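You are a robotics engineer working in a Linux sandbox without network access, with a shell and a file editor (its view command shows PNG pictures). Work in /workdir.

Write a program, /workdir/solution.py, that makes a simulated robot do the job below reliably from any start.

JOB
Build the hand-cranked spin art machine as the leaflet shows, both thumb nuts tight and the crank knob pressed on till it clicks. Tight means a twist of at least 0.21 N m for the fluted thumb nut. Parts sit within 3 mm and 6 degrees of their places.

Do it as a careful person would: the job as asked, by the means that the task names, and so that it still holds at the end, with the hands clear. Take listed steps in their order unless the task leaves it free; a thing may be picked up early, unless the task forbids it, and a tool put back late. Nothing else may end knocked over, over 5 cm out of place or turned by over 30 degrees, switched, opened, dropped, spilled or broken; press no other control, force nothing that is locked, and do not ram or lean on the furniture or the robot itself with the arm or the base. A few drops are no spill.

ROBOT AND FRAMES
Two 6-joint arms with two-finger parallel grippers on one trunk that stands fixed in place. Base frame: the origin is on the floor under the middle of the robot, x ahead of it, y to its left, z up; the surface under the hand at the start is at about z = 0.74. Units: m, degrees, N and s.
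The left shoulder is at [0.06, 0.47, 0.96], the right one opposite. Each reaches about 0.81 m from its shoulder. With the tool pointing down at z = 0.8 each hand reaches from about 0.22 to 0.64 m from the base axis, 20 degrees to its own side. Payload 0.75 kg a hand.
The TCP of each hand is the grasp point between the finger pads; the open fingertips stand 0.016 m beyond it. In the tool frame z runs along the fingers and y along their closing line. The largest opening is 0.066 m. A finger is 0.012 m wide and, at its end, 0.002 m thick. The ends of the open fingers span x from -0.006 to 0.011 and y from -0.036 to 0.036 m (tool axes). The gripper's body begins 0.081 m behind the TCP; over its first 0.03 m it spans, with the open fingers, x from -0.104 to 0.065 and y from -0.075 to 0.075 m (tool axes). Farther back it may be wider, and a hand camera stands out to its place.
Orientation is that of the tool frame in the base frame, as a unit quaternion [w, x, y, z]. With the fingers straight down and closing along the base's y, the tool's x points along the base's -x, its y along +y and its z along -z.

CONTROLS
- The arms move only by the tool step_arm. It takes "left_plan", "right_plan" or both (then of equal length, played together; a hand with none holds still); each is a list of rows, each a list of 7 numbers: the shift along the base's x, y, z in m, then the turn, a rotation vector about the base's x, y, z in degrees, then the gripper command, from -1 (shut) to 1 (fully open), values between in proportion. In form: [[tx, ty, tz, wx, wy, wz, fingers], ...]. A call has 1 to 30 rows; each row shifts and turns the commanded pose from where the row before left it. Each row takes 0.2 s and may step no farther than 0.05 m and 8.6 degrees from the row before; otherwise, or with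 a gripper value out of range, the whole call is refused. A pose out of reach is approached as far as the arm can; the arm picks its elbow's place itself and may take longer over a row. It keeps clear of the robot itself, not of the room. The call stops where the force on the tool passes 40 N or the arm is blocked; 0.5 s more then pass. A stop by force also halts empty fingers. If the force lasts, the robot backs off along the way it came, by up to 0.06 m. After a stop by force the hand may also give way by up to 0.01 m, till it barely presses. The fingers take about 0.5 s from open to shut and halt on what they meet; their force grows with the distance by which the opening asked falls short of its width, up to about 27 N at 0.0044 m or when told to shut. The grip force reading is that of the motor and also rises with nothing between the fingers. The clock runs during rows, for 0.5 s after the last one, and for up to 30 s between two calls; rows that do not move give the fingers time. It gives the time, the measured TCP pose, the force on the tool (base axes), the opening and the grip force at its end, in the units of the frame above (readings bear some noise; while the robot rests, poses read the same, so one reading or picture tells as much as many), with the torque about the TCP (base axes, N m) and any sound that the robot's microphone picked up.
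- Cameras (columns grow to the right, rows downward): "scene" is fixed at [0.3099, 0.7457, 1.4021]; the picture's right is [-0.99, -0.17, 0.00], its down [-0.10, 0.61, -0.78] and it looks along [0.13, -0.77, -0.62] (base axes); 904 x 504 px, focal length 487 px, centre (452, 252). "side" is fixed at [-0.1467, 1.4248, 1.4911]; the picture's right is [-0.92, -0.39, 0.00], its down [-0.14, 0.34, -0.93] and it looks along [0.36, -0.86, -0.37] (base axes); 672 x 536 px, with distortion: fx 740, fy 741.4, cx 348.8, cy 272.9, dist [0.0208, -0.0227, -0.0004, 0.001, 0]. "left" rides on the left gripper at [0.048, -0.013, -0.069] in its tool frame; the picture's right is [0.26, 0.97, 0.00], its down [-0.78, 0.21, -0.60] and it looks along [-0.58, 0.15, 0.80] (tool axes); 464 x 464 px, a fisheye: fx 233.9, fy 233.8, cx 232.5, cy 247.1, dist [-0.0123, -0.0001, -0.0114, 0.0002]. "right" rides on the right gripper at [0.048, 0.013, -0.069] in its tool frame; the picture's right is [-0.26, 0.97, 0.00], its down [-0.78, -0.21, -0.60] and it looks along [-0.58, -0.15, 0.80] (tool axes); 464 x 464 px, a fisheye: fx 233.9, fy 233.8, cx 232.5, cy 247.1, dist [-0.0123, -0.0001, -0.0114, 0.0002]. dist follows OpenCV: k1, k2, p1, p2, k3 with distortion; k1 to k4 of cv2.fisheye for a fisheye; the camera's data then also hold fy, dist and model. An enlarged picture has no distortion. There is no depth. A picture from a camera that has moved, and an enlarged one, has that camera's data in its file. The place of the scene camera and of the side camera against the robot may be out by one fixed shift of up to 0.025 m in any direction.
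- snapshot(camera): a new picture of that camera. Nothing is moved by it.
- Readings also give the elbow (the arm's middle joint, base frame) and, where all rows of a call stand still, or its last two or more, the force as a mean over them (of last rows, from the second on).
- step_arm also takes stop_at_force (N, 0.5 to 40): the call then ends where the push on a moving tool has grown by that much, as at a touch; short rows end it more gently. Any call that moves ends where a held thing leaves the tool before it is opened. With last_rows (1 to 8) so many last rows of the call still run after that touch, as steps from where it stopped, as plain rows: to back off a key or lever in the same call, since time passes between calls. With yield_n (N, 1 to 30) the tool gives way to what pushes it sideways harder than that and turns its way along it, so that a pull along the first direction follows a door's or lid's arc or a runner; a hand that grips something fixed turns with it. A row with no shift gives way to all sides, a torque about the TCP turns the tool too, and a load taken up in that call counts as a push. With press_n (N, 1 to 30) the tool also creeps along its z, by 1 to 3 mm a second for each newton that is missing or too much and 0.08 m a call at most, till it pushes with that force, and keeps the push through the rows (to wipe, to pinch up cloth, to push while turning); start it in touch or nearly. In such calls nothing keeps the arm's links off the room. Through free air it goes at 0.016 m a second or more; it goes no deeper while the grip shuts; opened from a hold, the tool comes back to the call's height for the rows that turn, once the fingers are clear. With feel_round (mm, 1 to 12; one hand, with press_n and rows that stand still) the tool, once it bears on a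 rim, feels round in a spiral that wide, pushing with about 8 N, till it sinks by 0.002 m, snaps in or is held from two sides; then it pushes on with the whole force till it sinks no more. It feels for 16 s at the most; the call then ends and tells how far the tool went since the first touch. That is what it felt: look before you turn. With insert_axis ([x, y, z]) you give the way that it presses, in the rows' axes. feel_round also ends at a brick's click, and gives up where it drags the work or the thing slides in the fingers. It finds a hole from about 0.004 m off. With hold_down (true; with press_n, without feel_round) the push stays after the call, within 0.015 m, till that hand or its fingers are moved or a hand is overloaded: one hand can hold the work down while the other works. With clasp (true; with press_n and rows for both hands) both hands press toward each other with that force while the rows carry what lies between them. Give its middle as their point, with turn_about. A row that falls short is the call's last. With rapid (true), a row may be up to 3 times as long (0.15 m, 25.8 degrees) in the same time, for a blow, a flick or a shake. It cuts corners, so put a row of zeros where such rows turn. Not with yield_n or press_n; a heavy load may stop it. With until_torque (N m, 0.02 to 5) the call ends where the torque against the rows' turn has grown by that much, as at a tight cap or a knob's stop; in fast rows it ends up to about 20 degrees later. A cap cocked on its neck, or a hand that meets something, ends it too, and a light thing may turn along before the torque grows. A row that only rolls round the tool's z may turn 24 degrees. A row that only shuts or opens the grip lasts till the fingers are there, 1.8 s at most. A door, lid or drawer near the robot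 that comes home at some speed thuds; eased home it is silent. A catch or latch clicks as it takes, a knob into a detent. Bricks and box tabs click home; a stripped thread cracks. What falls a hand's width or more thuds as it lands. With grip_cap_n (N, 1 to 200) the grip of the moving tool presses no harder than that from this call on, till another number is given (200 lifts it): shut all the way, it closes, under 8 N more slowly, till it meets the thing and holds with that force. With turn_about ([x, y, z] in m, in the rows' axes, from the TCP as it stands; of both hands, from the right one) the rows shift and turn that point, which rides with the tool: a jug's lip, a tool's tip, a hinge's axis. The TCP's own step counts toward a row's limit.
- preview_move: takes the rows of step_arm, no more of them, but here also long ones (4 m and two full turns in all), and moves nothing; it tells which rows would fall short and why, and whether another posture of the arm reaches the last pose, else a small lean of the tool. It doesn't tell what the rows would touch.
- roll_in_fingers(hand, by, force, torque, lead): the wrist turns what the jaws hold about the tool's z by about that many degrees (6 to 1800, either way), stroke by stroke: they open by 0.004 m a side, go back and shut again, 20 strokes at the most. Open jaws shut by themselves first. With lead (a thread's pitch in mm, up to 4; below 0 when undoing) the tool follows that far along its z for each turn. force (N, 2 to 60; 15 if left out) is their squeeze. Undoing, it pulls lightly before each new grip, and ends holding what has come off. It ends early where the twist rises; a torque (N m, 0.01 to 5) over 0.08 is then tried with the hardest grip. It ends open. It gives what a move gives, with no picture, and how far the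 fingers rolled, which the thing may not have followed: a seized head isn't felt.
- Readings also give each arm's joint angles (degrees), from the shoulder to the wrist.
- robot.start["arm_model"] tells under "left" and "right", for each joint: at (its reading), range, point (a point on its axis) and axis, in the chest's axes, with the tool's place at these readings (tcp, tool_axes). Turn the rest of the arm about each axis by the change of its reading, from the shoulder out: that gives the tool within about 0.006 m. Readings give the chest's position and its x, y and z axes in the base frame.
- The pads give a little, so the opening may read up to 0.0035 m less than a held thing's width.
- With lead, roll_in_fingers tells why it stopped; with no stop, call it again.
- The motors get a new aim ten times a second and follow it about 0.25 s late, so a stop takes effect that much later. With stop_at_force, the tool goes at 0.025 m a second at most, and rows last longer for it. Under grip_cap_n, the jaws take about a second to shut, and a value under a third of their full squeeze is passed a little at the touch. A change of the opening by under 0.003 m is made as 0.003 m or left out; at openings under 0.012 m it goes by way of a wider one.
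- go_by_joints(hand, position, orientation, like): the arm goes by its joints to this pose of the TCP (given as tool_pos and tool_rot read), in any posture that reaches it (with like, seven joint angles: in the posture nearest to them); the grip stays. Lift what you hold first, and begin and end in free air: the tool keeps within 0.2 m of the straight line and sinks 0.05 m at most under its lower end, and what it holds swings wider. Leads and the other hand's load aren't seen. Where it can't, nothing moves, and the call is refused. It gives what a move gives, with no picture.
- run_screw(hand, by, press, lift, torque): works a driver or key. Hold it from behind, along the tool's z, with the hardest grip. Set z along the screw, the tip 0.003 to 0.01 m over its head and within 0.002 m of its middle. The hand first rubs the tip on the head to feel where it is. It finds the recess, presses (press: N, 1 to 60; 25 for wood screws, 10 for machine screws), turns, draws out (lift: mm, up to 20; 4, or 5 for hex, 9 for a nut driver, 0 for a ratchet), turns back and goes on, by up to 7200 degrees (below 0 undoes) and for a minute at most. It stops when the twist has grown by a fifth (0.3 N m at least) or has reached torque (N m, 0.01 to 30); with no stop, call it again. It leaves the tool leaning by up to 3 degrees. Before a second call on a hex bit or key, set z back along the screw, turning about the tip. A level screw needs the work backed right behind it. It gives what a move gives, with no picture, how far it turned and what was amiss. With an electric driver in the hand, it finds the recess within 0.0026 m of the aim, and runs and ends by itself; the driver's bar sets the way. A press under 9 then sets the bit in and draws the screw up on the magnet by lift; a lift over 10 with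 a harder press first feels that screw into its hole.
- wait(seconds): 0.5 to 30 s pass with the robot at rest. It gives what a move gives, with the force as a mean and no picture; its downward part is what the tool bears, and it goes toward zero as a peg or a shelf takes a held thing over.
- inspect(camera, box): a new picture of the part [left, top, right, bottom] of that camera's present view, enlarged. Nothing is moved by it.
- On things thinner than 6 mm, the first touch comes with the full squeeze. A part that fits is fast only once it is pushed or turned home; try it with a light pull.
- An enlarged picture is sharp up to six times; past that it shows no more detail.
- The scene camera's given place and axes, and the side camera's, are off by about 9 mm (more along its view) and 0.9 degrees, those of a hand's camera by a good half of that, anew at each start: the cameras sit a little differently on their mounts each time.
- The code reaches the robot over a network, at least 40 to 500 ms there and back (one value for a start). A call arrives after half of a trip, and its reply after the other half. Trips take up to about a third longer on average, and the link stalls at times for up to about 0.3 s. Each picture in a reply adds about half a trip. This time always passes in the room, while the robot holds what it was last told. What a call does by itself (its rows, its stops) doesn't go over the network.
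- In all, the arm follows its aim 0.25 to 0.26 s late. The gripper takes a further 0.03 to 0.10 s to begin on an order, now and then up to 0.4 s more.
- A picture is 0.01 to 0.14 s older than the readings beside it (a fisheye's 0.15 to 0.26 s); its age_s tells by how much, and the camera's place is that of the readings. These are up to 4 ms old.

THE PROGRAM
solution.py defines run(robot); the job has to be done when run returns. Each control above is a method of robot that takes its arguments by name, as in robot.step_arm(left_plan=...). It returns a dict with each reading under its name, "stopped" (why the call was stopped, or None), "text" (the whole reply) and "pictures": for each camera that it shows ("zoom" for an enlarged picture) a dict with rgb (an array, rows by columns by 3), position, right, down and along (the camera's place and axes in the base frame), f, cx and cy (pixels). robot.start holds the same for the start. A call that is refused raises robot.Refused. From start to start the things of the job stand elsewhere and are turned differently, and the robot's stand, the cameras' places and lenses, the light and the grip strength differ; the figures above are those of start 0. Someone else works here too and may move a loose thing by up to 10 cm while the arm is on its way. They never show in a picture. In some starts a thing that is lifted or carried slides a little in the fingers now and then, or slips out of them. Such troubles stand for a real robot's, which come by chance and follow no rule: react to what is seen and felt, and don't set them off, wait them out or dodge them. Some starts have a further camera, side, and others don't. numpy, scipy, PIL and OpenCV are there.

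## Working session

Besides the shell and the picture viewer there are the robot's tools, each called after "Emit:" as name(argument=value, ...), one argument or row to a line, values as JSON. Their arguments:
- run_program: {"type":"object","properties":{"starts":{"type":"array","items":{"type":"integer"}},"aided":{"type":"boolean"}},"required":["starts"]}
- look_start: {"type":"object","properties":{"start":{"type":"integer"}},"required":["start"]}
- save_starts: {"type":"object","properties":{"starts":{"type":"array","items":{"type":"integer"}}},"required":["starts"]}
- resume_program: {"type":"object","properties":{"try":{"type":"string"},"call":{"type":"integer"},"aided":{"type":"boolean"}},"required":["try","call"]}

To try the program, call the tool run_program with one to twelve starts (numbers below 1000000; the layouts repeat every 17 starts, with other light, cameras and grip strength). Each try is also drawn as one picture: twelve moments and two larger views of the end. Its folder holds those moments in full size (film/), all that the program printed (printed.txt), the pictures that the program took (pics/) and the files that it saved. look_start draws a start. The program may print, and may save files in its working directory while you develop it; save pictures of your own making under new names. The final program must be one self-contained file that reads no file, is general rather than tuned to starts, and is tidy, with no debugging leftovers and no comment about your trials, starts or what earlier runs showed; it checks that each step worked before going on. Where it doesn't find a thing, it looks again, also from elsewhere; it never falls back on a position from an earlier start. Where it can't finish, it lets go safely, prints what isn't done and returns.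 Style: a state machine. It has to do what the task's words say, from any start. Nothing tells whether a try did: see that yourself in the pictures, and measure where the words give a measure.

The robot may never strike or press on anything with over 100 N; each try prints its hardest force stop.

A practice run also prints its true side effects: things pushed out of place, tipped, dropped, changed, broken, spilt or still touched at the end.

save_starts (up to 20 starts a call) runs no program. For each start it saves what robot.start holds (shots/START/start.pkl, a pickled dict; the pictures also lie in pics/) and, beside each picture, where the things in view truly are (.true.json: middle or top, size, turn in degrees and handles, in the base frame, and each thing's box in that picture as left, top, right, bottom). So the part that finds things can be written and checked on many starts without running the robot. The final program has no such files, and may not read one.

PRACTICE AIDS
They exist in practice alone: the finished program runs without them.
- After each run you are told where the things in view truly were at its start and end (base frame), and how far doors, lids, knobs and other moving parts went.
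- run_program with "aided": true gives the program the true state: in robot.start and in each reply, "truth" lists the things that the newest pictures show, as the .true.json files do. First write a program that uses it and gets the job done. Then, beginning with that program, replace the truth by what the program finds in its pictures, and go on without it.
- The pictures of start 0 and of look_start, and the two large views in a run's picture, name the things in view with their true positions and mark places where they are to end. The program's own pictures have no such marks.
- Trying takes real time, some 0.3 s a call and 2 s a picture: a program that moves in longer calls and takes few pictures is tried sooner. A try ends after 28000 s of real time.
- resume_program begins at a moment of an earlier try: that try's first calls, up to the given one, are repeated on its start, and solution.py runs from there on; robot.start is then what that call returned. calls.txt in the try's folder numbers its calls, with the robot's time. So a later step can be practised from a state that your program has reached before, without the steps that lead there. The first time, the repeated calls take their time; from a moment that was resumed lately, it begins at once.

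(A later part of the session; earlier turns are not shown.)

```bash
cd /workdir; cat src/a_geom.py src/b_kin.py src/c_solids.py
```

```text
import numpy as np
import cv2
from scipy import ndimage, optimize, spatial


# ---------------------------------------------------------------- geometry

UP = np.array([0.0, 0.0, 1.0])


def unit(v):
    v = np.asarray(v, float)
    return v / max(np.linalg.norm(v), 1e-12)


def rot(vec):
    """Rotation matrix of a rotation vector in radians."""
    return cv2.Rodrigues(np.asarray(vec, float))[0]


def rotvec(R):
    w = np.array([R[2, 1] - R[1, 2], R[0, 2] - R[2, 0], R[1, 0] - R[0, 1]]) / 2
    s, c = np.linalg.norm(w), (np.trace(R[:3, :3]) - 1) / 2
    if c < -0.9:
        return cv2.Rodrigues(np.ascontiguousarray(R[:3, :3]))[0].ravel()
    return w * (np.arctan2(s, c) / s if s > 1e-12 else 1.0)


def rot_z(degrees):
    return rot([0, 0, np.radians(degrees)])


def pose(R=None, p=(0, 0, 0)):
    T = np.eye(4)
    if R is not None:
        T[:3, :3] = R
    T[:3, 3] = p
    return T


def shift(x=0.0, y=0.0, z=0.0):
    return pose(None, (x, y, z))


def inv(T):
    return pose(T[:3, :3].T, -T[:3, :3].T @ T[:3, 3])


def twisted(T, twist):
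    """A pose shifted and turned about its own origin, both in the outer frame's axes."""
    return pose(rot(twist[3:]) @ T[:3, :3], T[:3, 3] + twist[:3])


def difference(goal, T):
    """The twist that takes a pose to the goal."""
    return np.r_[goal[:3, 3] - T[:3, 3], rotvec(goal[:3, :3] @ T[:3, :3].T)]


def raised(T, height):
    return shift(z=height) @ T


def tilt(T):
    return np.degrees(np.arccos(np.clip(T[2, 2], -1, 1)))


def yaw(T):
    return np.degrees(np.arctan2(T[1, 0], T[0, 0]))


def apply(T, points):
    return np.asarray(points, float) @ T[:3, :3].T + T[:3, 3]


def quat_matrix(q):
    w, x, y, z = unit(q)
    return np.array([[1 - 2 * (y * y + z * z), 2 * (x * y - w * z), 2 * (x * z + w * y)],
                     [2 * (x * y + w * z), 1 - 2 * (x * x + z * z), 2 * (y * z - w * x)],
                     [2 * (x * z - w * y), 2 * (y * z + w * x), 1 - 2 * (x * x + y * y)]])


def matrix_quat(R):
    vec = rotvec(R)
    angle = np.linalg.norm(vec)
    return np.r_[np.cos(angle / 2), np.sin(angle / 2) * unit(vec)]
from a_geom import *


# ---------------------------------------------------------------- arm kinematics

SIDES = {"left": 1.0, "right": -1.0}
ELBOW_OFFSET, UPPER_ARM, FOREARM, HAND = 0.05955, 0.3, 0.3, 0.1998
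JOINT_LOW = np.array([-175.0, -104, 2, -175, -105, -175])
JOINT_HIGH = np.array([175.0, 70, 178, 175, 126, 175])


def shoulder(side):
    return np.array([0.06, 0.47 * SIDES[side], 0.96])


def forward(side, q):
    """Tool pose, joint points and joint axes for six joint angles in degrees."""
    s = SIDES[side]
    offsets = (shoulder(side), (0, 0, 0), (ELBOW_OFFSET, 0, UPPER_ARM), (0, 0, 0), (0, 0, FOREARM), (0, 0, 0))
    local = np.array([(0, 0, -s), (0, 1, 0), (0, 1, 0), (0, 0, -s), (0, 1, 0), (0, 0, -s)], float)
    T, points, axes = np.eye(4), [], []
    for offset, axis, angle in zip(offsets, local, np.radians(q)):
        T = T @ pose(rot(axis * angle), offset)
        points.append(T[:3, 3])
        axes.append(T[:3, :3] @ axis)
    return T @ shift(z=HAND), np.array(points), np.array(axes)


def jacobian(side, q):
    """Tool shift (m) and turn (rad) per degree of each joint."""
    T, points, axes = forward(side, q)
    return np.radians(np.vstack([np.cross(axes, T[:3, 3] - points).T, axes.T]))


def inverse(side, T):
    """Joint angles for one tool pose or a stack of them; a pose out of reach gives a straight elbow."""
    s = SIDES[side]
    R = T[..., :3, :3]
    d = T[..., :3, 3] - HAND * R[..., 2] - shoulder(side)
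    yaw, out, high = np.arctan2(d[..., 1], d[..., 0]), np.hypot(d[..., 0], d[..., 1]), d[..., 2]
    upper, crook = np.hypot(ELBOW_OFFSET, UPPER_ARM), np.arctan2(ELBOW_OFFSET, UPPER_ARM)
    bend = np.arccos(np.clip((out ** 2 + high ** 2 - upper ** 2 - FOREARM ** 2) / (2 * upper * FOREARM), -1, 1))
    first = np.arctan2(out, high) - np.arctan2(FOREARM * np.sin(bend), upper + FOREARM * np.cos(bend))
    cy, sy = np.cos(yaw)[..., None], np.sin(yaw)[..., None]
    cp, sp = np.cos(first + bend)[..., None], np.sin(first + bend)[..., None]
    ahead = cy * R[..., 0, :] + sy * R[..., 1, :]
    x, y, z = cp * ahead - sp * R[..., 2, :], cy * R[..., 1, :] - sy * R[..., 0, :], sp * ahead + cp * R[..., 2, :]
    return np.degrees(np.stack([-s * yaw, first - crook, bend + crook, -s * np.arctan2(y[..., 2], x[..., 2]),
                                np.arccos(np.clip(z[..., 2], -1, 1)), -s * np.arctan2(z[..., 1], -z[..., 0])], -1))


def tool_rotation(heading, lean=0.0):
    """Fingers down and leaning toward the heading, which is also the way that the hand's camera faces."""
    return rot_z(heading) @ rot([0, np.radians(180 - lean), 0])
from b_kin import *


# ---------------------------------------------------------------- solids (sizes are given in mm)

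FAR = 1e3


class Cone:
    """A cylinder or truncated cone round an axis parallel to z."""

    def __init__(self, z0, z1, r0, r1=None, at=(0, 0)):
        r1 = r0 if r1 is None else r1
        self.z0, self.z1, self.r0, self.r1 = z0 / 1e3, z1 / 1e3, r0 / 1e3, r1 / 1e3
        self.at = np.array(at, float) / 1e3
        self.slope = (self.r1 - self.r0) / (self.z1 - self.z0)
        self.centre = np.array([*self.at, (self.z0 + self.z1) / 2])
        self.radius = np.hypot(max(self.r0, self.r1), (self.z1 - self.z0) / 2)

    def span(self, eye, rays):
        """Where each ray enters and leaves."""
        dz = np.where(np.abs(rays[:, 2]) < 1e-9, 1e-9, rays[:, 2])
        ta, tb = (self.z0 - eye[2]) / dz, (self.z1 - eye[2]) / dz
        enter, leave = np.minimum(ta, tb), np.maximum(ta, tb)
        e, r = eye[:2] - self.at, self.r0 + self.slope * (eye[2] - self.z0)
        a = rays[:, 0] ** 2 + rays[:, 1] ** 2 - (self.slope * dz) ** 2
        a = np.where(np.abs(a) < 1e-12, 1e-12, a)
        b = rays[:, :2] @ e - r * self.slope * dz
        disc = b * b - a * (e @ e - r * r)
        root = np.sqrt(np.maximum(disc, 0)) / np.abs(a)
        low, high = -b / a - root, -b / a + root
        steep, widening = a < 0, self.slope * dz > 0
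        enter = np.maximum(enter, np.where(steep, np.where(widening, high, -FAR), low))
        leave = np.minimum(leave, np.where(steep, np.where(widening, FAR, low), high))
        return enter, np.where(disc < 0, -FAR, leave)

    def faces(self, points):
        radial = np.linalg.norm(points[:, :2] - self.at, axis=1)
        side = (radial - self.r0 - self.slope * (points[:, 2] - self.z0)) / np.hypot(1, self.slope)
        return np.stack([self.z0 - points[:, 2], points[:, 2] - self.z1, side], 1)

    def normal(self, points):
        face = np.argmax(self.faces(points), 1)[:, None]
        out = points[:, :2] - self.at
        out = out / np.maximum(np.linalg.norm(out, axis=1, keepdims=True), 1e-9)
        side = np.c_[out, np.full(len(out), -self.slope)] / np.hypot(1, self.slope)
        return np.where(face == 0, -UP, np.where(face == 1, UP, side))

    def outline(self, eye, step):
        """Points on the rims and, seen from the eye, on the flanks, each with the edge's direction."""
        found = []
        for z, r in ((self.z0, self.r0), (self.z1, self.r1)):
            a = np.linspace(0, 2 * np.pi, max(int(2 * np.pi * r / step), 6), endpoint=False)
            c, s = np.cos(a), np.sin(a)
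            found.append(np.c_[self.at[0] + r * c, self.at[1] + r * s, 0 * a + z, -s, c, 0 * a])
        e, r = eye[:2] - self.at, self.r0 + self.slope * (eye[2] - self.z0)
        if abs(r) < np.linalg.norm(e):
            for sign in (-1, 1):
                a = np.arctan2(e[1], e[0]) + sign * np.arccos(r / np.linalg.norm(e))
                out = np.array([np.cos(a), np.sin(a)])
                found.append(line_points([*self.at + self.r0 * out, self.z0], [*self.at + self.r1 * out, self.z1], step))
        return found


class Hull:
    """The convex hull of some corners."""

    def __init__(self, corners):
        self.corners = np.array(corners, float) / 1e3
        hull = spatial.ConvexHull(self.corners)
        self.planes = hull.equations[np.unique(hull.equations.round(6), axis=0, return_index=True)[1]]
        on = np.abs(self.faces(self.corners)) < 1e-7
        self.edges = [(i, j) for i in range(len(on)) for j in range(i) if (on[i] & on[j]).sum() >= 2]
        self.centre = (self.corners.min(0) + self.corners.max(0)) / 2
        self.radius = np.linalg.norm(self.corners - self.centre, axis=1).max()

    def span(self, eye, rays):
        toward = rays @ self.planes[:, :3].T
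        toward = np.where(np.abs(toward) < 1e-9, 1e-9, toward)
        t = -self.faces(eye[None]) / toward
        return np.where(toward < 0, t, -FAR).max(1), np.where(toward > 0, t, FAR).min(1)

    def faces(self, points):
        return points @ self.planes[:, :3].T + self.planes[:, 3]

    def normal(self, points):
        return self.planes[np.argmax(self.faces(points), 1), :3]

    def outline(self, eye, step):
        return [line_points(self.corners[i], self.corners[j], step) for i, j in self.edges]


def line_points(a, b, step):
    a, b = np.asarray(a, float), np.asarray(b, float)
    n = int(round(np.linalg.norm(b - a) / step))
    along = ((np.arange(n) + 0.5) / max(n, 1))[:, None]
    return np.c_[a + along * (b - a), np.tile(unit(b - a), (n, 1))]


def block(z0, z1, length, width, at=(0, 0), taper=0.0):
    return Hull([(at[0] + sx * (length / 2 - less), at[1] + sy * (width / 2 - less), z)
                 for z, less in ((z0, 0), (z1, taper)) for sx in (-1, 1) for sy in (-1, 1)])


class Solid:
    """A convex body of one colour with convex holes. Without a colour it only hides what lies behind it."""

    def __init__(self, colour, body, *holes):
        self.colour, self.body, self.holes = colour, body, holes

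    def hit(self, eye, rays):
        """Which rays meet it, how far off, and the surface normals there."""
        enter, leave = self.body.span(eye, rays)
        met = np.flatnonzero((enter < leave) & (leave > 0))
        t, leave, rays = enter[met], leave[met], rays[met]
        wall = np.full(len(met), -1)
        spans = [hole.span(eye, rays) for hole in self.holes]
        for _ in range(min(len(spans), 2)):
            for k, (a, b) in enumerate(spans):
                through = (a <= t + 1e-7) & (t < b)
                t, wall = np.where(through, b, t), np.where(through, k, wall)
        keep = t < leave - 1e-7
        met, t, wall = met[keep], t[keep], wall[keep]
        points = eye + t[:, None] * rays[keep]
        normals = self.body.normal(points)
        for k, hole in enumerate(self.holes):
            normals[wall == k] = -hole.normal(points[wall == k])
        return met, t, normals

    def distance(self, points):
        """A lower bound of the distance from it; below zero inside."""
        d = self.body.faces(points).max(1)
        for hole in self.holes:
            d = np.maximum(d, -hole.faces(points)[:, 2:].max(1) if isinstance(hole, Cone) else -hole.faces(points).max(1))
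        return d


class Shape:
    def __init__(self, solids):
        self.solids = solids
        self.points = self.outline(UP, 0.006)[:, :3]
        self.low, self.high = self.points.min(0), self.points.max(0)
        self.centre = (self.low + self.high) / 2
        self.radius = np.linalg.norm(self.points - self.centre, axis=1).max() + 0.003

    def outline(self, eye, step):
        return np.vstack([edge for solid in self.solids for body in (solid.body, *solid.holes)
                          for edge in body.outline(eye, step)])

    def distance(self, points):
        return np.min([solid.distance(points) for solid in self.solids], 0)


def turned(colour, profile, bore=(), at=(0, 0)):
    """Solids of a turned part from its outer profile and its bore's, both as (z, r) from the bottom up."""
    def cones(points):
        return [Cone(z0, z1, r0, r1, at) for (z0, r0), (z1, r1) in zip(points, points[1:]) if z1 > z0]
    holes = cones(bore)
    solids = []
    for body in cones(profile):
        cut = []
        for hole in holes:
            z0, z1 = max(hole.z0, body.z0), min(hole.z1, body.z1)
            if z1 > z0:
                r0, r1 = (hole.r0 + hole.slope * (z - hole.z0) for z in (z0, z1))
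                cut.append(Cone(z0 * 1e3, z1 * 1e3, r0 * 1e3, r1 * 1e3, at))
        solids.append(Solid(colour, body, *cut))
    return solids


def near_sphere(eye, rays, centre, radius):
    to = centre - eye
    if to @ to <= radius * radius:
        return np.arange(len(rays))
    return np.flatnonzero(rays @ to >= np.sqrt(to @ to - radius * radius))
```

```bash
cd /workdir; cat src/d_parts.py src/f_belief.py
```

```text
from c_solids import *


# ---------------------------------------------------------------- the kit's parts and the hand (mm)

PLATE_TOP, PIN_TOP, STUD_TOP, HOLDER_TOP = 16, 50, 75, 30.3
SPINDLE_X, MIDDLE_X, CRANK_X, STUD_X, HOLDER_Y = -56, 12, 85, 158, 50
GEAR_FOOT, BRIDGE_FOOT, BRIDGE_TOP = 24, 57, 65
CRANK_THROW = 38


def teeth(colour, count, z0, z1, root, tip):
    corners = [(r, side * width / 2, z) for r, width in ((root - 0.6, 5.4), (tip, 1.2)) for side in (-1, 1)
               for z in (z0 + 2, z1 - 2)] + [(r, 0, z) for r in (root - 0.6, tip) for z in (z0, z1)]
    return [Solid(colour, Hull(np.array(corners) @ rot_z(360 * k / count).T)) for k in range(count)]


def square_end(colour, z0, z1):
    return [Solid(colour, block(z0, z1 - 1.6, 11, 11)), Solid(colour, block(z1 - 1.6, z1, 11, 11, taper=1.6))]


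def spacer(colour, radius, height, bore):
    return turned(colour, [(0, radius - 0.5), (0.5, radius), (height - 0.5, radius), (height, radius - 0.5)],
                  [(0, bore + 1), (1, bore), (height - 1, bore), (height, bore + 1)])


def base_solids():
    solids = [Solid("slate", block(3, PLATE_TOP - 0.7, 360, 143.6)),
              Solid("slate", block(PLATE_TOP - 0.7, PLATE_TOP, 360, 143.6, taper=0.7))]
    for colour, y in (("teal", HOLDER_Y), ("pink", -HOLDER_Y)):
        solids += turned(colour, [(PLATE_TOP, 20.5), (HOLDER_TOP - 0.9, 20.5), (HOLDER_TOP, 19.6)],
                         [(PLATE_TOP, 15.6), (HOLDER_TOP - 0.9, 15.6), (HOLDER_TOP, 16.5)], (-STUD_X, y))
    for x in (-STUD_X, STUD_X):
        solids += turned("steel", [(PLATE_TOP, 4), (STUD_TOP - 1.5, 4), (STUD_TOP, 2.8)], at=(x, 0))
    for x in (SPINDLE_X, MIDDLE_X, CRANK_X):
        solids += turned("steel", [(PLATE_TOP, 3), (PIN_TOP - 1.3, 3), (PIN_TOP, 1.7)], at=(x, 0))
    return solids


def bridge_solids():
    holes = [Cone(0, 8, r, at=(x, 0)) for x, r in ((-STUD_X, 4.7), (STUD_X, 4.7), (SPINDLE_X, 8.7), (CRANK_X, 8.7))]
    boss = turned("white", [(8, 14), (18.5, 14), (20, 12.5)], [(8, 8.7), (20, 8.7)], (SPINDLE_X, 0))
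    return [Solid("white", block(0, 8, 352.4, 45.2), *holes), *boss]


def nut_solids():
    lobe = [(x, side * y, z) for x, y, z in ((12, 5, 6), (12, 5, 19.8), (15.4, 1.8, 7.3), (15.4, 1.8, 18.5),
                                             (14.2, 1.8, 6), (14.2, 1.8, 19.8)) for side in (-1, 1)]
    return [Solid("black", Cone(0, 6, 8.9), Cone(0, 6, 4)), Solid("black", Cone(6, 19.8, 13.5), Cone(6, 19.8, 6)),
            Solid("brass", Cone(6, 19.8, 6), Cone(6, 19.8, 3.9)),
            *[Solid("black", Hull(np.array(lobe) @ rot_z(45 * k).T)) for k in range(8)]]


def bottle_solids(colour):
    return turned(colour, [(0, 14), (1, 14.9), (56, 14.9), (64, 9.2)]) + \
        turned("white", [(64, 9.4), (74, 9.4), (74, 4), (88, 2.5)])


def cradle_solids():
    solids = [Solid("purple", Cone(0, 13, 17)), Solid("purple", block(13, 17, 109.8, 57.4))]
    for end in (-1, 1):
        solids.append(Solid("purple", block(17, 24, 3.6, 57.4, (end * 53.1, 0))))
        solids += [Solid("purple", block(17, 24, 33, 2.4, (end * 34.8, side * 27.5))) for side in (-1, 1)]
    return solids


def crank_arm_solids():
    return [Solid("orange", Cone(0, 13.6, 13.85), block(0, 13.6, 11.7, 11.7)),
            Solid("orange", block(0, 9.7, CRANK_THROW - 7, 17.6, (CRANK_THROW / 2 + 3.5, 0))),
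            Solid("orange", Cone(0, 9.7, 8.8, at=(CRANK_THROW, 0))),
            *turned("steel", [(9.7, 3.95), (26.8, 3.95), (27.8, 3)], at=(CRANK_THROW, 0))]


def finger_solids(side):
    knuckle = [(12.65, 3.8, -20), (12.85, 17.75, -20), (-16.6, 3.35, -20), (-17, 14, -20)]
    tip = [(x, y, 16) for x in (5.7, -4.3) for y in (0, 1.65)]
    upper = [(17, 4, -38), (16.5, 24, -36), (-30, 6.5, -54), (-29, 26, -54), (-20, 6, -72), (-20, 26, -72),
             (15, 7, -72), (15, 26, -72)]
    bulge = [(x, y, z) for x, z, inner in ((15, -36, 4), (21, -39, 4.5), (24.5, -44, 5), (24.5, -52, 6), (17, -59, 7))
             for y in (inner, 26)]
    mirror = np.array([1, side, 1])
    return [Solid("black", Hull((tip + knuckle) * mirror)), Solid(None, Hull((knuckle + upper) * mirror)),
            Solid(None, Hull(bulge * mirror))]


SHAPES = {name: Shape(solids) for name, solids in {
    "base": base_solids(),
    "bush": spacer("brass", 9.95, 8, 3.4),
    "pillar": spacer("steel", 9, 41, 4.35),
    "crank gear": turned("orange", [(0, 51.9), (8, 51.9), (8, 10.85), (30.8, 10.85), (30.8, 7.9), (41.5, 7.9)])
    + [Solid(None, Cone(41.5, 54, 7.7))] + teeth("orange", 44, 0, 8, 51.9, 57.5),
    "double gear": turned("green", [(9, 46.95), (17, 46.95), (17, 10.9), (31, 10.9)], [(9, 3.2), (31, 3.2)])
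    + [Solid(None, Cone(0, 9, 20))] + teeth("green", 40, 9, 17, 46.95, 52.5),
    "spindle gear": turned("yellow", [(0, 12.8), (9, 12.8), (9, 14.4), (17, 14.4), (17, 10.95), (30.7, 10.95),
                                      (30.7, 7.95), (57.3, 7.95)])
    + [Solid(None, Cone(57.3, 70, 7.7))] + teeth("yellow", 14, 9, 17, 14.4, 20.1),
    "bridge": bridge_solids(),
    "nut": nut_solids(),
    "teal bottle": bottle_solids("teal"),
    "pink bottle": bottle_solids("pink"),
    "bowl": turned("blue", [(0, 81.9), (51, 81.9), (52, 80.9)], [(0, 14.6), (6.5, 14.6), (6.5, 78.3), (52, 78.3)])
    + turned("blue", [(6.5, 18.2), (11.7, 18.2)], [(6.5, 14.6), (11.7, 14.6)]),
    "cradle": cradle_solids(),
    "canvas": [Solid("white", block(0, 15.3, 99.7, 49.6)), Solid("white", block(15.3, 16, 99.7, 49.6, taper=0.7))],
    "ring": turned("red", [(0, 86.7), (12.5, 86.7), (16, 82.8)], [(0, 83), (8.4, 83), (8.4, 67), (16, 67)]),
    "crank arm": crank_arm_solids(),
    "knob": turned("black", [(0, 10.8), (18, 10.8), (26.6, 12.4), (31, 12), (35.4, 6.7)], [(0, 4), (18, 4)]),
    "leaflet": [Solid("paper", Hull([(x, 0.5 * up + 0.87 * back, 4 + 0.87 * up - 0.5 * back)
                                     for x in (-210, 210) for up in (0, 297) for back in (0, 3)]))],
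}.items()}
SQUARES = {kind: Shape([Solid(colour, Cone(foot - 8, foot, 7.9)), *square_end(colour, foot, top)])
           for kind, colour, foot, top in (("crank gear", "orange", 41.5, 54), ("spindle gear", "yellow", 57.3, 70))}
FINGERS = {side: Shape(finger_solids(side)) for side in (-1, 1)}
PALM = Shape([Solid(None, block(-125, -70, 50, 150, (-5, 0)))])
from e_vision import *


# ---------------------------------------------------------------- one filter over the arms' errors and the things' poses

class Belief:
    """A Kalman filter. Each owner keeps its own estimate and takes corrections; the covariance is kept here."""

    CAMERA_NOISE, MODEL_NOISE = spread(0.15, 0.05), spread(0.2, 0.12)

    def __init__(self):
        self.covariance, self.slots = np.zeros((0, 0)), {}

    def reset(self, owner, root):
        """Forgets all about an owner's error but its spread."""
        if owner not in self.slots:
            self.slots[owner] = slice(len(self.covariance), len(self.covariance) + len(root))
            self.covariance = np.pad(self.covariance, (0, len(root)))
        self.fade(owner, np.zeros(len(root)), root)

    def fade(self, owner, kept, root):
        slot = self.slots[owner]
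        self.covariance[slot] *= kept[:, None]
        self.covariance[:, slot] *= kept
        self.loosen(owner, root)

    def loosen(self, owner, root):
        slot = self.slots[owner]
        self.covariance[slot, slot] += root @ root.T

    def tie(self, thing, parent, root):
        """The thing now sits on the parent, with some play."""
        self.reset(thing, 0 * root)
        lever = np.eye(6)
        lever[:3, 3:] = np.cross(np.eye(3), thing.pose[:3, 3] - parent.pose[:3, 3]).T
        own, other = self.slots[thing], self.slots[parent]
        self.covariance[own] = lever @ self.covariance[other]
        self.covariance[:, own] = self.covariance[:, other] @ lever.T
        self.loosen(thing, root)

    def observe(self, arm, views, subjects, things, least=0.5):
        """Fits the subjects in an arm's views, and learns from a fit that has enough support."""
        camera = arm.camera
        gain = np.zeros((6 * len(subjects) + 6, len(self.covariance)))
        gain[:6, self.slots[arm]] = arm.sensitivity(camera[:3, 3])
        for k, thing in enumerate(subjects):
            gain[6 * k + 6:6 * k + 12, self.slots[thing]] = np.eye(6)
        noise = np.r_[np.diag(self.CAMERA_NOISE), np.tile(np.diag(self.MODEL_NOISE), len(subjects))]
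        root = np.linalg.cholesky(gain @ self.covariance @ gain.T + np.diag(noise ** 2))
        before = [thing.pose for thing in subjects]
        fit = Fit(views, camera, subjects, things, root, rounds=5)
        for thing, at in zip(subjects, before):
            thing.pose = at
        if fit.overall >= least:
            link = np.linalg.solve(root, gain @ self.covariance).T
            self.covariance -= link @ (np.eye(len(root)) - fit.covariance) @ link.T
            self.covariance = (self.covariance + self.covariance.T) / 2
            for owner, slot in self.slots.items():
                if owner is arm or not isinstance(owner, Thing) or owner.pose is not None:
                    owner.correct(link[slot] @ fit.value)
        return fit
```

```bash
cd /workdir; cat src/e_vision.py
```

```text
from d_parts import *


# ---------------------------------------------------------------- fitting shapes to the edges in pictures

TABLE_Z = 0.74
WHITE = np.array([1.04, 1.0, 0.89], np.float32)
HUES = {"orange": (25, 11), "yellow": (54, 11), "brass": (42, 14), "green": (135, 20), "teal": (175, 14),
        "blue": (213, 16), "purple": (275, 20), "pink": (338, 12), "red": (357, 10)}
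GREYS = {"table": 1.0, "white": 1.3, "paper": 1.6, "slate": 0.42, "black": 0.27, "steel": 0.0}
COLOURS = [None, *GREYS, *HUES]
SHADE = np.array([0.0, *GREYS.values(), *[0.0] * len(HUES)])


def hue_sat_value(rgb):
    hsv = cv2.cvtColor((rgb / WHITE).astype(np.float32).reshape(-1, 1, 3), cv2.COLOR_RGB2HSV).reshape(rgb.shape)
    return hsv[..., 0], hsv[..., 1] * hsv[..., 2] / (hsv[..., 2] + 12), hsv[..., 2]


def likeness(colour, hue, sat):
    """How well hues and saturations suit a colour, from 0 to 1."""
    if colour in HUES:
        middle, width = HUES[colour]
        off = np.abs((hue - middle + 180) % 360 - 180) / width
        return np.clip(2 - off, 0, 1) * np.clip((sat - 0.17) / 0.2, 0, 1)
    return np.clip((0.55 - sat) / 0.25, 0, 1)


class View:
    """One picture with its lens."""

    def __init__(self, picture):
        self.rgb = np.asarray(picture["rgb"], np.float32)
        self.size = np.array(self.rgb.shape[1::-1])
        self.f = np.array([picture["f"], picture.get("fy", picture["f"])])
        self.middle = np.array([picture["cx"], picture["cy"]]) - 0.5
        u, _, vt = np.linalg.svd(np.array([picture["right"], picture["down"], picture["along"]]).T)
        self.given = pose(u @ vt, picture["position"])
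        self.fisheye = picture.get("model") == "fisheye"
        self.angles = np.linspace(0, 1.45, 3000)
        if self.fisheye:
            self.radii = self.angles * np.polyval([*picture["dist"][::-1], 1], self.angles ** 2)

    def project(self, points):
        if not self.fisheye:
            return points[:, :2] / np.maximum(points[:, 2:], 1e-4) * self.f + self.middle
        off = np.maximum(np.linalg.norm(points[:, :2], axis=1), 1e-9)
        radius = np.interp(np.arctan2(off, points[:, 2]), self.angles, self.radii)
        return points[:, :2] * (radius / off)[:, None] * self.f + self.middle

    def rays(self, pixels):
        flat = (np.asarray(pixels, float) - self.middle) / self.f
        radius = np.maximum(np.linalg.norm(flat, axis=1), 1e-9)
        angle = np.interp(radius, self.radii, self.angles) if self.fisheye else np.arctan(radius)
        return np.c_[flat * (np.sin(angle) / radius)[:, None], np.cos(angle)]

    def shows(self, pixels, margin=3.0):
        inside = ((pixels >= margin) & (pixels <= self.size - 1 - margin)).all(1)
        if self.fisheye:
            inside &= np.linalg.norm(pixels - self.middle, axis=1) < 1.05 * self.f[0] - margin
        return inside

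    def sample(self, pixels):
        return cv2.remap(self.rgb, pixels.astype(np.float32), None, cv2.INTER_CUBIC, borderMode=cv2.BORDER_REPLICATE)


class Thing:
    def __init__(self, kind, at=None, shape=None):
        self.kind, self.shape, self.pose = kind, shape or SHAPES[kind], at
        self.seated = False

    @property
    def middle(self):
        return apply(self.pose, self.shape.centre)

    def correct(self, twist):
        self.pose = twisted(self.pose, twist)


def hand_things(hand, opening):
    """The fingers and the palm."""
    return [*(Thing("finger", hand @ shift(y=side * opening / 2), FINGERS[side]) for side in (-1, 1)),
            Thing("palm", hand, PALM)]


def cast(things, eye, rays):
    """For rays from the eye: the distance, colour number, normal and index of the thing that each meets first."""
    down = rays[:, 2] < -1e-3
    depth = np.where(down, (TABLE_Z - 0.0005 - eye[2]) / np.minimum(rays[:, 2], -1e-3), FAR)
    colour, normal, owner = down.astype(int), np.tile(UP, (len(rays), 1)), np.full(len(rays), -1)
    for k, thing in enumerate(things):
        R = thing.pose[:3, :3]
        near = near_sphere(eye, rays, apply(thing.pose, thing.shape.centre), thing.shape.radius)
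        if not len(near):
            continue
        local_eye, local = (eye - thing.pose[:3, 3]) @ R, rays[near] @ R
        for solid in thing.shape.solids:
            close = near_sphere(local_eye, local, solid.body.centre, solid.body.radius)
            if not len(close):
                continue
            met, t, normals = solid.hit(local_eye, local[close])
            index = near[close[met]]
            first = t < depth[index]
            index = index[first]
            depth[index], normal[index], owner[index] = t[first], normals[first] @ R.T, k
            colour[index] = COLOURS.index(solid.colour)
    return depth, colour, normal, owner


class Edges:
    """Points on the edges of some things that a view should show, with the colours on both sides."""

    def __init__(self, view, camera, subjects, things, spacing=5.0, most=260):
        self.view = view
        eye, back = camera[:3, 3], inv(camera)
        found = [np.zeros((0, 7))]
        for k, thing in enumerate(subjects):
            local_eye = apply(inv(thing.pose), eye)
            away = np.linalg.norm(thing.shape.centre - local_eye)
            step = max(spacing * away / view.f[0], thing.shape.radius / 50)
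            outline = thing.shape.outline(local_eye, step)
            found.append(np.c_[apply(thing.pose, outline[:, :3]), outline[:, 3:] @ thing.pose[:3, :3].T,
                               np.full(len(outline), k)])
        found = np.vstack(found)
        seen = apply(back, found[:, :3])
        found = found[view.shows(view.project(seen)) & (seen[:, 2] > 0.01)]
        to = found[:, :3] - eye
        away = np.linalg.norm(to, axis=1)
        found = found[cast(things, eye, to / away[:, None])[0] > away - 2e-4]
        pixels = view.project(apply(back, found[:, :3]))
        along = view.project(apply(back, found[:, :3] + 1e-4 * found[:, 3:6])) - pixels
        across = np.c_[-along[:, 1], along[:, 0]] / np.maximum(np.linalg.norm(along, axis=1), 1e-9)[:, None]
        probes = np.vstack([pixels + offset * across for offset in (-2.5, -0.1, 0.1, 2.5)])
        depth, colour, normal, _ = (x.reshape(4, len(found), *x.shape[1:])
                                    for x in cast(things, eye, view.rays(probes) @ camera[:3, :3].T))
        bends = (normal[:-1] * normal[1:]).sum(-1)
        jumps = np.abs(np.diff(depth, axis=0)) > 0.004
        plain = (colour[0] == colour[1]) & (colour[2] == colour[3]) & (colour > 0).all(0)
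        border = colour[1] != colour[2]
        crease = ~border & ((bends[1] < 0.85) | jumps[1]) & (bends[0] > 0.8) & (bends[2] > 0.8)
        shade = SHADE[colour[1:3]] * (0.72 + 0.28 * normal[1:3, :, 2])
        contrast = np.log((shade[1] + 1e-3) / (shade[0] + 1e-3)) * (shade > 0).all(0)
        faint = border & (shade > 0).all(0) & (np.abs(contrast) < 0.14)
        keep = []
        for k in range(len(subjects)):
            own = np.flatnonzero(plain & (border | crease) & ~faint & (found[:, 6] == k))
            keep.append(own[np.linspace(0, len(own) - 1, min(len(own), most)).astype(int)])
        keep = np.concatenate(keep)
        self.points, self.owner = found[keep, :3], found[keep, 6].astype(int)
        self.pixels, self.across = pixels[keep], across[keep]
        self.before, self.after, self.border = colour[1][keep], colour[2][keep], border[keep]
        self.rises = np.sign(contrast[keep]) * self.border
        moved = [view.project(apply(back, self.points + 1e-5 * axis)) for axis in np.eye(3)]
        self.gain = np.stack([((m - self.pixels) * self.across).sum(1) / 1e-5 for m in moved], 1)
        self.slack = np.hypot(1.1, 0.00025 * np.linalg.norm(self.gain, axis=1))

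    def search(self, reach):
        """Looks across each edge. Gives how well each half-pixel step suits it, and the exact offsets."""
        steps = np.arange(-2 * int(reach) - 7, 2 * int(reach) + 8) / 2
        where = self.pixels[:, None] + steps[None, :, None] * self.across[:, None]
        beside = 0.8 * self.across[:, None, ::-1] * [1, -1]
        rgb = np.clip(sum(self.view.sample(where + k * beside) for k in (-1, 0, 1)) / 3, 0, 255)
        change = rgb[:, 2:] - rgb[:, :-2]
        light = change @ np.array([0.3, 0.59, 0.11], np.float32)
        slope = np.sqrt(light ** 2 + 0.15 * ((change - light[..., None]) ** 2).sum(-1))
        left, mid, right = slope[:, 3:-5], slope[:, 4:-4], slope[:, 5:-3]
        hue, sat, value = hue_sat_value(rgb)
        fits = []
        for colours, part in ((self.before, np.s_[1:-9]), (self.after, np.s_[9:-1])):
            fit = np.ones_like(mid)
            for c in np.unique(colours):
                rows = colours == c
                fit[rows] = likeness(COLOURS[c], hue[rows, part], sat[rows, part])
            fits.append(0.04 + 0.96 * fit)
        ratio = np.log((value[:, 9:-1] + 8) / (value[:, 1:-9] + 8))
        order = np.where(self.rises[:, None] == 0, 1, np.clip(0.1 + self.rises[:, None] * ratio / 0.08, 0.04, 1))
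        floor = np.where(self.border, 0.05, 0.025)[:, None] * value[:, 5:-5] + 1.5
        strength = mid ** 2 / (mid ** 2 + floor ** 2)
        strength = strength * np.minimum(1, (mid / np.maximum(ndimage.maximum_filter1d(mid, 13), 1e-6)) ** 2 * 1.5)
        shown = self.view.shows(where[:, 5:-5].reshape(-1, 2), 2).reshape(mid.shape)
        between = np.clip(0.25 * (left - right) / np.minimum(left - 2 * mid + right, -1e-6), -0.3, 0.3)
        return (mid >= left) * (mid > right) * shown * strength * fits[0] * fits[1] * order, steps[5:-5] + between


def spread(mm, degrees):
    """Standard deviations of a pose as a square root of its covariance."""
    return np.diag(np.r_[np.broadcast_to(mm, 3) / 1e3, np.radians(np.broadcast_to(degrees, 3))])


def vote(score, J, limit):
    """A coarse search along the directions in which the prediction is least sure. Gives the step and its grain."""
    u, s, vt = np.linalg.svd(J, full_matrices=False)
    sway = s / np.sqrt(len(J))
    count = int(min((sway > 1.0).sum(), 3))
    if count == 0:
        return np.zeros(J.shape[1]), 1.5
    grain = max(1.2, np.prod(5.2 * sway[:count]) ** (1 / count) / (17, 34, 17)[count - 1], *sway[count:count + 1] * 0.7)
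    grids = [np.arange(-int(2.6 * w / grain), int(2.6 * w / grain) + 1) * grain / w for w in sway[:count]]
    tries = np.stack(np.meshgrid(*grids), -1).reshape(-1, count)
    tries = tries[(tries ** 2).sum(1) <= 2.9 ** 2]
    rows = np.linspace(0, len(J) - 1, min(len(J), 300)).astype(int)
    wide = np.minimum(ndimage.gaussian_filter1d(score[rows], 2 * grain, mode="constant") * 5 * grain, 1)
    index = np.rint(2 * tries @ (u[rows, :count] * s[:count]).T + score.shape[1] // 2).astype(int)
    total = wide[np.arange(len(rows)), np.clip(index, 0, score.shape[1] - 1)].mean(1)
    return tries[np.argmax(total - limit * (tries ** 2).sum(1))] @ vt[:count], 1.3 * grain


class Fit:
    """Moves the camera and the subjects till their edges lie on those in the views, which share one camera pose.

    The root spans the twists that are deemed possible: six rows for the camera, then six for each subject."""

    def __init__(self, views, camera, subjects, things, root, rounds=4, coarse=True):
        self.camera, self.subjects, self.root = camera, subjects, root
        self.value, self.covariance = np.zeros(root.shape[1]), np.eye(root.shape[1])
        self.support, self.count = np.zeros(len(subjects)), np.zeros(len(subjects))
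        grain = 1.5
        for turn in range(rounds):
            edges = [e for e in (Edges(view, self.camera, subjects, things) for view in views) if len(e.points)]
            if sum(len(e.points) for e in edges) < 6:
                return
            J = np.vstack([self.columns(e) for e in edges]) @ root
            searching = coarse and turn == 0
            reach = np.clip(3 * np.percentile(np.linalg.norm(J, axis=1), 90), 5, 70) if searching else 3 + 2 * grain
            score, offset = (np.vstack(part) for part in zip(*(e.search(reach) for e in edges)))
            step = np.zeros(len(self.value))
            if searching:
                step, grain = vote(score, J, 0.004)
            best = np.argsort(-score, axis=1)[:, :8]
            score, offset = np.take_along_axis(score, best, 1), np.take_along_axis(offset, best, 1)
            trust = np.concatenate([np.where(e.border, 1.0, 0.5) for e in edges])
            for width in np.geomspace(grain, max(grain / 2.5, 0.6), 8):
                miss = offset - (J @ step)[:, None]
                near = score * np.exp(-0.5 * (miss / width) ** 2)
                weight = near / (near.sum(1, keepdims=True) + 0.15) * trust[:, None] / (1.3 * width) ** 2
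                information = J.T @ (J * weight.sum(1)[:, None]) + np.eye(len(step))
                step += np.linalg.solve(information, J.T @ (weight * miss).sum(1) - self.value - step)
            self.advance(step)
            self.covariance = np.linalg.inv(information)
            owner = np.concatenate([e.owner for e in edges])
            slack = np.concatenate([e.slack for e in edges])[:, None]
            match = np.minimum((score * np.exp(-0.5 * ((offset - (J @ step)[:, None]) / slack) ** 2)).max(1) * 2, 1)
            self.count = np.bincount(owner, trust, len(subjects))
            self.support = np.bincount(owner, match * trust, len(subjects)) / np.maximum(self.count, 1)
            moved = np.sqrt(np.mean((J @ step) ** 2))
            if moved < 0.4 and grain < 1.6:
                return
            grain = max(grain / 2, 1.0, min(moved / 4, 4))

    @property
    def overall(self):
        return self.support @ self.count / max(self.count.sum(), 20)

    def columns(self, edges):
        """How far each edge point moves across its edge for each twist."""
        J = np.zeros((len(edges.points), len(self.subjects) + 1, 6))
        origins = np.array([thing.pose[:3, 3] for thing in self.subjects])[edges.owner]
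        J[:, 0] = -np.c_[edges.gain, np.cross(edges.points - self.camera[:3, 3], edges.gain)]
        J[np.arange(len(J)), edges.owner + 1] = np.c_[edges.gain, np.cross(edges.points - origins, edges.gain)]
        return J.reshape(len(J), -1)

    def advance(self, step):
        self.value += step
        twists = (self.root @ step).reshape(-1, 6)
        self.camera = twisted(self.camera, twists[0])
        for thing, twist in zip(self.subjects, twists[1:]):
            thing.correct(twist)


def fit_alone(views, camera, thing, things, root, rounds=4):
    """Fits one thing from a known camera pose."""
    return Fit(views, camera, [thing], [thing, *(t for t in things if t is not thing)], np.vstack([0 * root, root]), rounds)
```

```bash
cd /workdir; cat src/g_arm.py; cat solution.py; cat dev/viz.py
```

```text
from f_belief import *


# ---------------------------------------------------------------- one arm: its calibration, its moves and its camera

OPEN = 0.066


class Setback(Exception):
    """A step did not work out."""


class Stopped(Setback):
    """The robot cut a move short."""


class Arm:
    """Works in true hand poses. Its error is made of joint offsets, the stand's twist, the hand's twist and a drift."""

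    OFFSETS, STAND, WRIST, DRIFT = slice(0, 6), slice(6, 12), slice(12, 18), slice(18, 24)
    SPREAD = np.r_[1.2, 0.8, 1.0, 3.5, 2.5, 3.5, np.diag(spread([1.5, 1.5, 3], 0.15)), np.diag(spread(1, 0.3)),
                   np.diag(spread(0.7, 0.15))]
    FINGER_FRAME = shift(0.0027, 0, -0.0015)
    DEAD_BAND = np.array([0.17, 0.78, 0.42, 0.13, 0.22, 0.2])
    JITTER = np.array([0.08, 0.1, 0.12, 0.08, 0.14, 0.1])

    def __init__(self, robot, side, belief):
        self.robot, self.side, self.belief = robot, side, belief
        self.error = np.zeros(len(self.SPREAD))
        belief.reset(self, np.diag(self.SPREAD))
        self.lead = np.outer([-1, 1], self.DEAD_BAND)
        self.way = np.zeros(6)
        self.asked, self.held, self.grasp, self.sounds = OPEN, None, None, []
        self.read(robot.start)
        self.aim = forward(side, self.q - self.sag(self.q))[0]
        self.looked_at = self.q
        self.mount = inv(forward(side, self.q)[0]) @ View(robot.start["pictures"][side]).given

    # -- calibration

    def correct(self, change):
        self.error += change

    def frames(self):
        stand = twisted(shift(*shoulder(self.side)), self.error[self.STAND]) @ shift(*-shoulder(self.side))
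        return stand, twisted(self.FINGER_FRAME, self.error[self.WRIST] + self.error[self.DRIFT])

    def hand_at(self, q):
        stand, wrist = self.frames()
        return stand @ forward(self.side, q + self.error[self.OFFSETS])[0] @ wrist

    def joints_for(self, hands):
        stand, wrist = self.frames()
        return inverse(self.side, inv(stand) @ hands @ inv(wrist)) - self.error[self.OFFSETS]

    @property
    def hand(self):
        return self.hand_at(self.q)

    @property
    def camera(self):
        return self.hand @ self.mount

    def sensitivity(self, point):
        """The twist about a point that rides on the hand, for each part of the error."""
        hand, points, axes = forward(self.side, self.q + self.error[self.OFFSETS])

        def turns(about, pivots):
            return np.vstack([np.cross(about, point - pivots).T, about.T])

        def frame(about, pivot):
            return np.hstack([np.vstack([about.T, np.zeros((3, 3))]), turns(about, pivot)])
        wrist = frame(hand[:3, :3].T, hand[:3, 3])
        return np.hstack([np.radians(turns(axes, points)), frame(np.eye(3), shoulder(self.side)), wrist, wrist])

    def calibrate_mount(self):
        """Finds the camera's true place on the hand from the open fingers. Tells whether that worked."""
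        views = [self.picture(), self.picture([132, 110, 332, 310])]
        hand = pose(tool_rotation(0), (0, 0, 1))
        things, camera = hand_things(hand, OPEN), hand @ self.mount
        for used, mm, degrees in ((views[:1], 6, 0.5), (views, 1.5, 0.3)):
            fit = Fit(used, camera, things[:2], things, np.vstack([spread(mm, degrees), np.zeros((12, 6))]), rounds=5)
            camera = fit.camera
        if fit.overall > 0.6:
            self.mount = inv(hand) @ camera
        return fit.overall > 0.6

    # -- readings and pictures

    def read(self, reply):
        """Takes the joint angles from a reply, sharpened by the finer readings of the tool and the elbow."""
        side = self.side
        q = np.delete(reply[side + "_joint angles"], 2).astype(float)
        tool, points, axes = forward(side, q)
        elbow = np.radians(np.cross(axes, points[2] - points).T) * [1, 1, 0, 0, 0, 0]
        off = difference(pose(quat_matrix(reply[side + "_tool_rot"]), reply[side + "_tool_pos"]), tool)
        weight = 1 / np.repeat([0.035, 0.035, 1e-4, 7e-4, 3e-4], 3)
        self.q = q + np.linalg.lstsq(np.vstack([np.eye(6), jacobian(side, q), elbow]) * weight[:, None],
                                     np.r_[np.zeros(6), off, reply[side + "_elbow"] - points[2]] * weight, rcond=None)[0]
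        self.opening, self.force = reply[side + "_opening"], np.array(reply[side + "_force"])
        self.reply = reply

    def rest(self, seconds=0.5):
        self.read(self.robot.wait(seconds=seconds))

    def picture(self, box=None):
        travel = np.linalg.norm(self.q - self.looked_at)
        kept = np.ones(len(self.error))
        kept[self.DRIFT] = np.exp(-travel / 30)
        self.belief.fade(self, kept, np.diag(self.SPREAD * np.sqrt(1 - kept ** 2)))
        self.error, self.looked_at = self.error * kept, self.q
        if box is None:
            return View(self.robot.snapshot(camera=self.side)["pictures"][self.side])
        return View(self.robot.inspect(camera=self.side, box=[int(x) for x in box])["pictures"]["zoom"])

    def close_up(self, view, points, margin=10):
        """An enlarged picture of the part of the view that shows these points."""
        pixels = np.clip(view.project(apply(inv(self.camera), points)), 0, view.size)
        half = np.clip(np.ptp(pixels, axis=0).max() / 2 + margin, 40, 120)
        middle = np.clip((pixels.min(0) + pixels.max(0)) / 2, half + 20, view.size - half - 20)
        return self.picture([*middle - half, *middle + half])

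    def own_things(self):
        """What of the hand and its load may hide things."""
        hand = self.hand
        if self.held:
            self.held.pose = hand @ inv(self.grasp)
        return hand_things(hand, self.opening + 0.001 * bool(self.held)) + [self.held] * bool(self.held)

    # -- moves

    @staticmethod
    def sag(q):
        upper, fore = np.sin(np.radians(q[1] + 11)), np.sin(np.radians(q[1] + q[2]))
        return np.array([0, 0.8 * upper + 0.53 * fore, 0.45 * fore, 0, 0, 0])

    def take_aim(self):
        """Sets the commanded pose outright, so that it is known exactly."""
        reply = self.robot.go_by_joints(hand=self.side, position=self.aim[:3, 3].tolist(),
                                        orientation=matrix_quat(self.aim[:3, :3]).tolist(),
                                        like=np.insert(self.q, 2, 0).tolist())
        self.read(reply)

    def send(self, aims, **options):
        """Commands these poses in turn, one a row."""
        rows = []
        for aim in aims:
            step = difference(aim, self.aim)
            parts = int(max(np.linalg.norm(step[:3]) / 0.049, np.linalg.norm(step[3:]) / np.radians(8.5))) + 1
            rows += [[*step[:3] / parts, *np.degrees(step[3:]) / parts, 2 * self.asked / OPEN - 1]] * parts
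            self.aim = aim
        for first in range(0, len(rows), 30):
            self.absorb(self.robot.step_arm(**{self.side + "_plan": np.array(rows[first:first + 30]).tolist()}, **options))

    def absorb(self, reply):
        self.read(reply)
        if reply["stopped"]:
            self.aim, self.way = forward(self.side, self.q)[0], np.zeros(6)
            raise Stopped(reply["stopped"])

    def command(self, q):
        """The pose to ask for so that the joints come to rest at these angles."""
        lead = self.lead.mean(0) + self.way * (self.lead[1] - self.lead[0]) / 2
        return forward(self.side, q - self.sag(q) + lead)[0]

    def follow(self, path, free=True, linger=0, **options):
        """Goes through joint angles, leading each joint by its dead band. Moves in free air teach it the bands."""
        aims, last = [], self.q
        for q in path:
            moving = np.abs(q - last) > 0.02
            self.way = np.where(moving, np.sign(q - last), self.way * 0.5)
            aims.append(self.command(q))
            last = np.where(moving, q, last)
        self.send(aims + aims[-1:] * linger, **options)
        if free:
            miss = np.clip(self.q - path[-1], -1, 1) * (np.abs(self.way) > 0.9)
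            self.lead -= miss * np.where(np.outer([-1, 1], self.way) > 0, 0.6, 0.3)
            middle, band = self.lead.mean(0), (self.lead[1] - self.lead[0]) / 2
            self.lead = middle + np.outer([-1, 1], np.clip(band, 0.6 * self.DEAD_BAND, 1.6 * self.DEAD_BAND))

    def glide(self, hands, pace=0.035, **options):
        """Goes through hand poses that lie close together, at about this pace a row, easing in and out."""
        steps = np.array([difference(b, a) for a, b in zip(hands, hands[1:])])
        effort = np.maximum(np.linalg.norm(steps[:, :3], axis=1) / pace, np.linalg.norm(steps[:, 3:], axis=1) / 0.125)
        done = np.r_[0, np.cumsum(effort + 1e-6)]
        count = int(np.ceil(done[-1] + min(done[-1], 1.5)))
        speed = np.minimum(np.minimum(np.arange(count) + 1.5, count - np.arange(count)), 2.5)
        joints = self.joints_for(np.array(hands))
        stops = np.cumsum(speed) / speed.sum() * done[-1]
        self.follow(np.array([np.interp(stops, done, joints[:, j]) for j in range(6)]).T, **options)

    def line(self, goal, pace=0.02, **options):
        self.glide(straight(self.hand, goal), pace, **options)

    def home_in(self, goal, point, within=0.0005, lever=0.06, tries=6):
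        """Nudges the joints till a point of the hand is where the goal puts it. Only joints that help are moved."""
        choices = (np.arange(1, 64)[:, None] >> np.arange(6)) & 1 > 0
        weight = np.array([1, 1, 0.5, lever, lever, lever])
        for attempt in range(tries + 1):
            here = self.hand @ shift(*point)
            off = difference(goal @ shift(*point), here) * weight
            if np.linalg.norm(off) < within or attempt == tries:
                return np.linalg.norm(off)
            J = self.sensitivity(here[:3, 3])[:, self.OFFSETS] * weight[:, None]
            options = []
            for used in choices:
                change = np.zeros(6)
                change[used] = np.linalg.solve(J[:, used].T @ J[:, used] + 1e-9 * np.eye(used.sum()), J[:, used].T @ off)
                options.append((np.sum((off - J @ change) ** 2) + np.sum((J * self.JITTER * used) ** 2), change))
            self.follow([self.q + min(options, key=lambda option: option[0])[1]], linger=1)

    def grip(self, opening, rows=1, **options):
        self.asked = float(np.clip(opening, 0, OPEN))
        self.send([self.aim] * rows, **options)


def straight(start, goal):
    step = difference(goal, start)
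    count = int(max(np.linalg.norm(step[:3]) / 0.01, np.linalg.norm(step[3:]) / 0.06)) + 1
    return [twisted(start, step * k / count) for k in range(count + 1)]
import sys,os; sys.path[:0]=['/workdir/src','/workdir/dev']
from g_arm import *
import pickle
np.set_printoptions(precision=2,suppress=True,linewidth=200)
def run(robot):
    tr=robot.start['truth']; tr=tr['things'] if isinstance(tr,dict) else tr
    b=np.array([t for t in tr if t['name']=='spin art base'][0]['centre'])
    B=Belief(); arms={s:Arm(robot,s,B) for s in SIDES}; log=[]; f=open('log.txt','w')
    def go(a,T):
        q0,q1=a.q,a.joints_for(T); a.glide([a.hand_at(q0+(q1-q0)*k/20) for k in range(21)]); print('go',a.side,a.q-q1,file=f)
    def park(a): go(a,pose(tool_rotation(0),(0.25,0.42*SIDES[a.side],1.03)))
    for a in arms.values():
        a.take_aim(); print(a.reply['text'][-300:],a.q-a.joints_for(a.aim@a.FINGER_FRAME),file=f); park(a)
    for s,a in arms.items():
        for k,(dx,dy) in enumerate(((-.1,.12),(.15,.12),(.15,.42),(-.1,.42))):
            for lean in range(0,50,5):
                R=tool_rotation(0,lean); T=pose(R,np.array([b[0]+dx,b[1]+dy*SIDES[s],.74])-R@(unit([-.08,0,1])*.3+a.mount[:3,3]))
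                if a.joints_for(T)[2]>30: break
            go(a,T); a.rest()
            if k==0: print('mount',a.calibrate_mount(),file=f)
            p=robot.snapshot(camera=s)['pictures'][s]; Z=[robot.inspect(camera=s,box=[u,70,u+150,220])['pictures']['zoom'] for u in (90,230)]
            log.append(dict(side=s,q=a.q,mount=a.mount,p=p,Z=Z,lean=lean))
        rng=np.random.default_rng(1); T=pose(tool_rotation(30*-SIDES[s],10),(b[0]-.03,b[1]+.1*SIDES[s],.9)); go(a,T)
        for k in range(6):
            G=twisted(T,np.r_[rng.normal(size=3)*.003,rng.normal(size=3)*.01]); a.line(G); out=[]
            for n in range(7):
                out.append(a.home_in(G,[0,0,.016],tries=0)*1000)
                if out[-1]<.4: break
                a.home_in(G,[0,0,.016],within=.0004,tries=1)
            a.rest(); e0=difference(G,a.hand)[:3]*1000; G=raised(G,-.007); a.line(G,.003); print('fine',np.array(out),'rest',e0,'down',difference(G,a.hand)[:3]*1000,file=f)
        print(a.lead,file=f); park(a)
    pickle.dump((tr,log),open('survey.pkl','wb'))
import sys; sys.path[:0]=['/workdir/src','/workdir/dev']
from e_vision import *
import pickle
np.set_printoptions(precision=2,suppress=True,linewidth=200)
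def overlay(view,camera,subjects,things,scale=2,gamma=.7,spacing=4):
    im=(255*(np.clip(view.rgb,0,255)/255)**gamma).astype(np.uint8)
    im=cv2.resize(im,None,fx=scale,fy=scale,interpolation=cv2.INTER_CUBIC)
    e=Edges(view,camera,subjects,things,spacing=spacing,most=2000) if subjects else None
    if e and len(e.points):
        sc,off=e.search(3); m=(sc*np.exp(-.5*(off/e.slack[:,None])**2)).max(1)
        for p,k in zip(e.pixels,m):
            q=((p+.5)*scale-.5)*16
            cv2.circle(im,(int(q[0]),int(q[1])),12,(0,255,0) if k>.3 else (255,0,255),-1,cv2.LINE_AA,4)
    return im
def sheet(ims,cols,path='/workdir/dev/m.png'):
    h=max(i.shape[0] for i in ims); w=max(i.shape[1] for i in ims)
    out=np.zeros((h*((len(ims)+cols-1)//cols),w*cols,3),np.uint8)
    for k,i in enumerate(ims): out[k//cols*h:k//cols*h+i.shape[0],k%cols*w:k%cols*w+i.shape[1]]=i
    cv2.imwrite(path,out[...,::-1])
def tpose(t): return pose(rot_z(t['yaw']),(*t['centre'][:2],t['foot_top_z'][0]))
def truth(L):
    tr=L[0]['r']['truth']; return tr['things'] if isinstance(tr,dict) else tr
```

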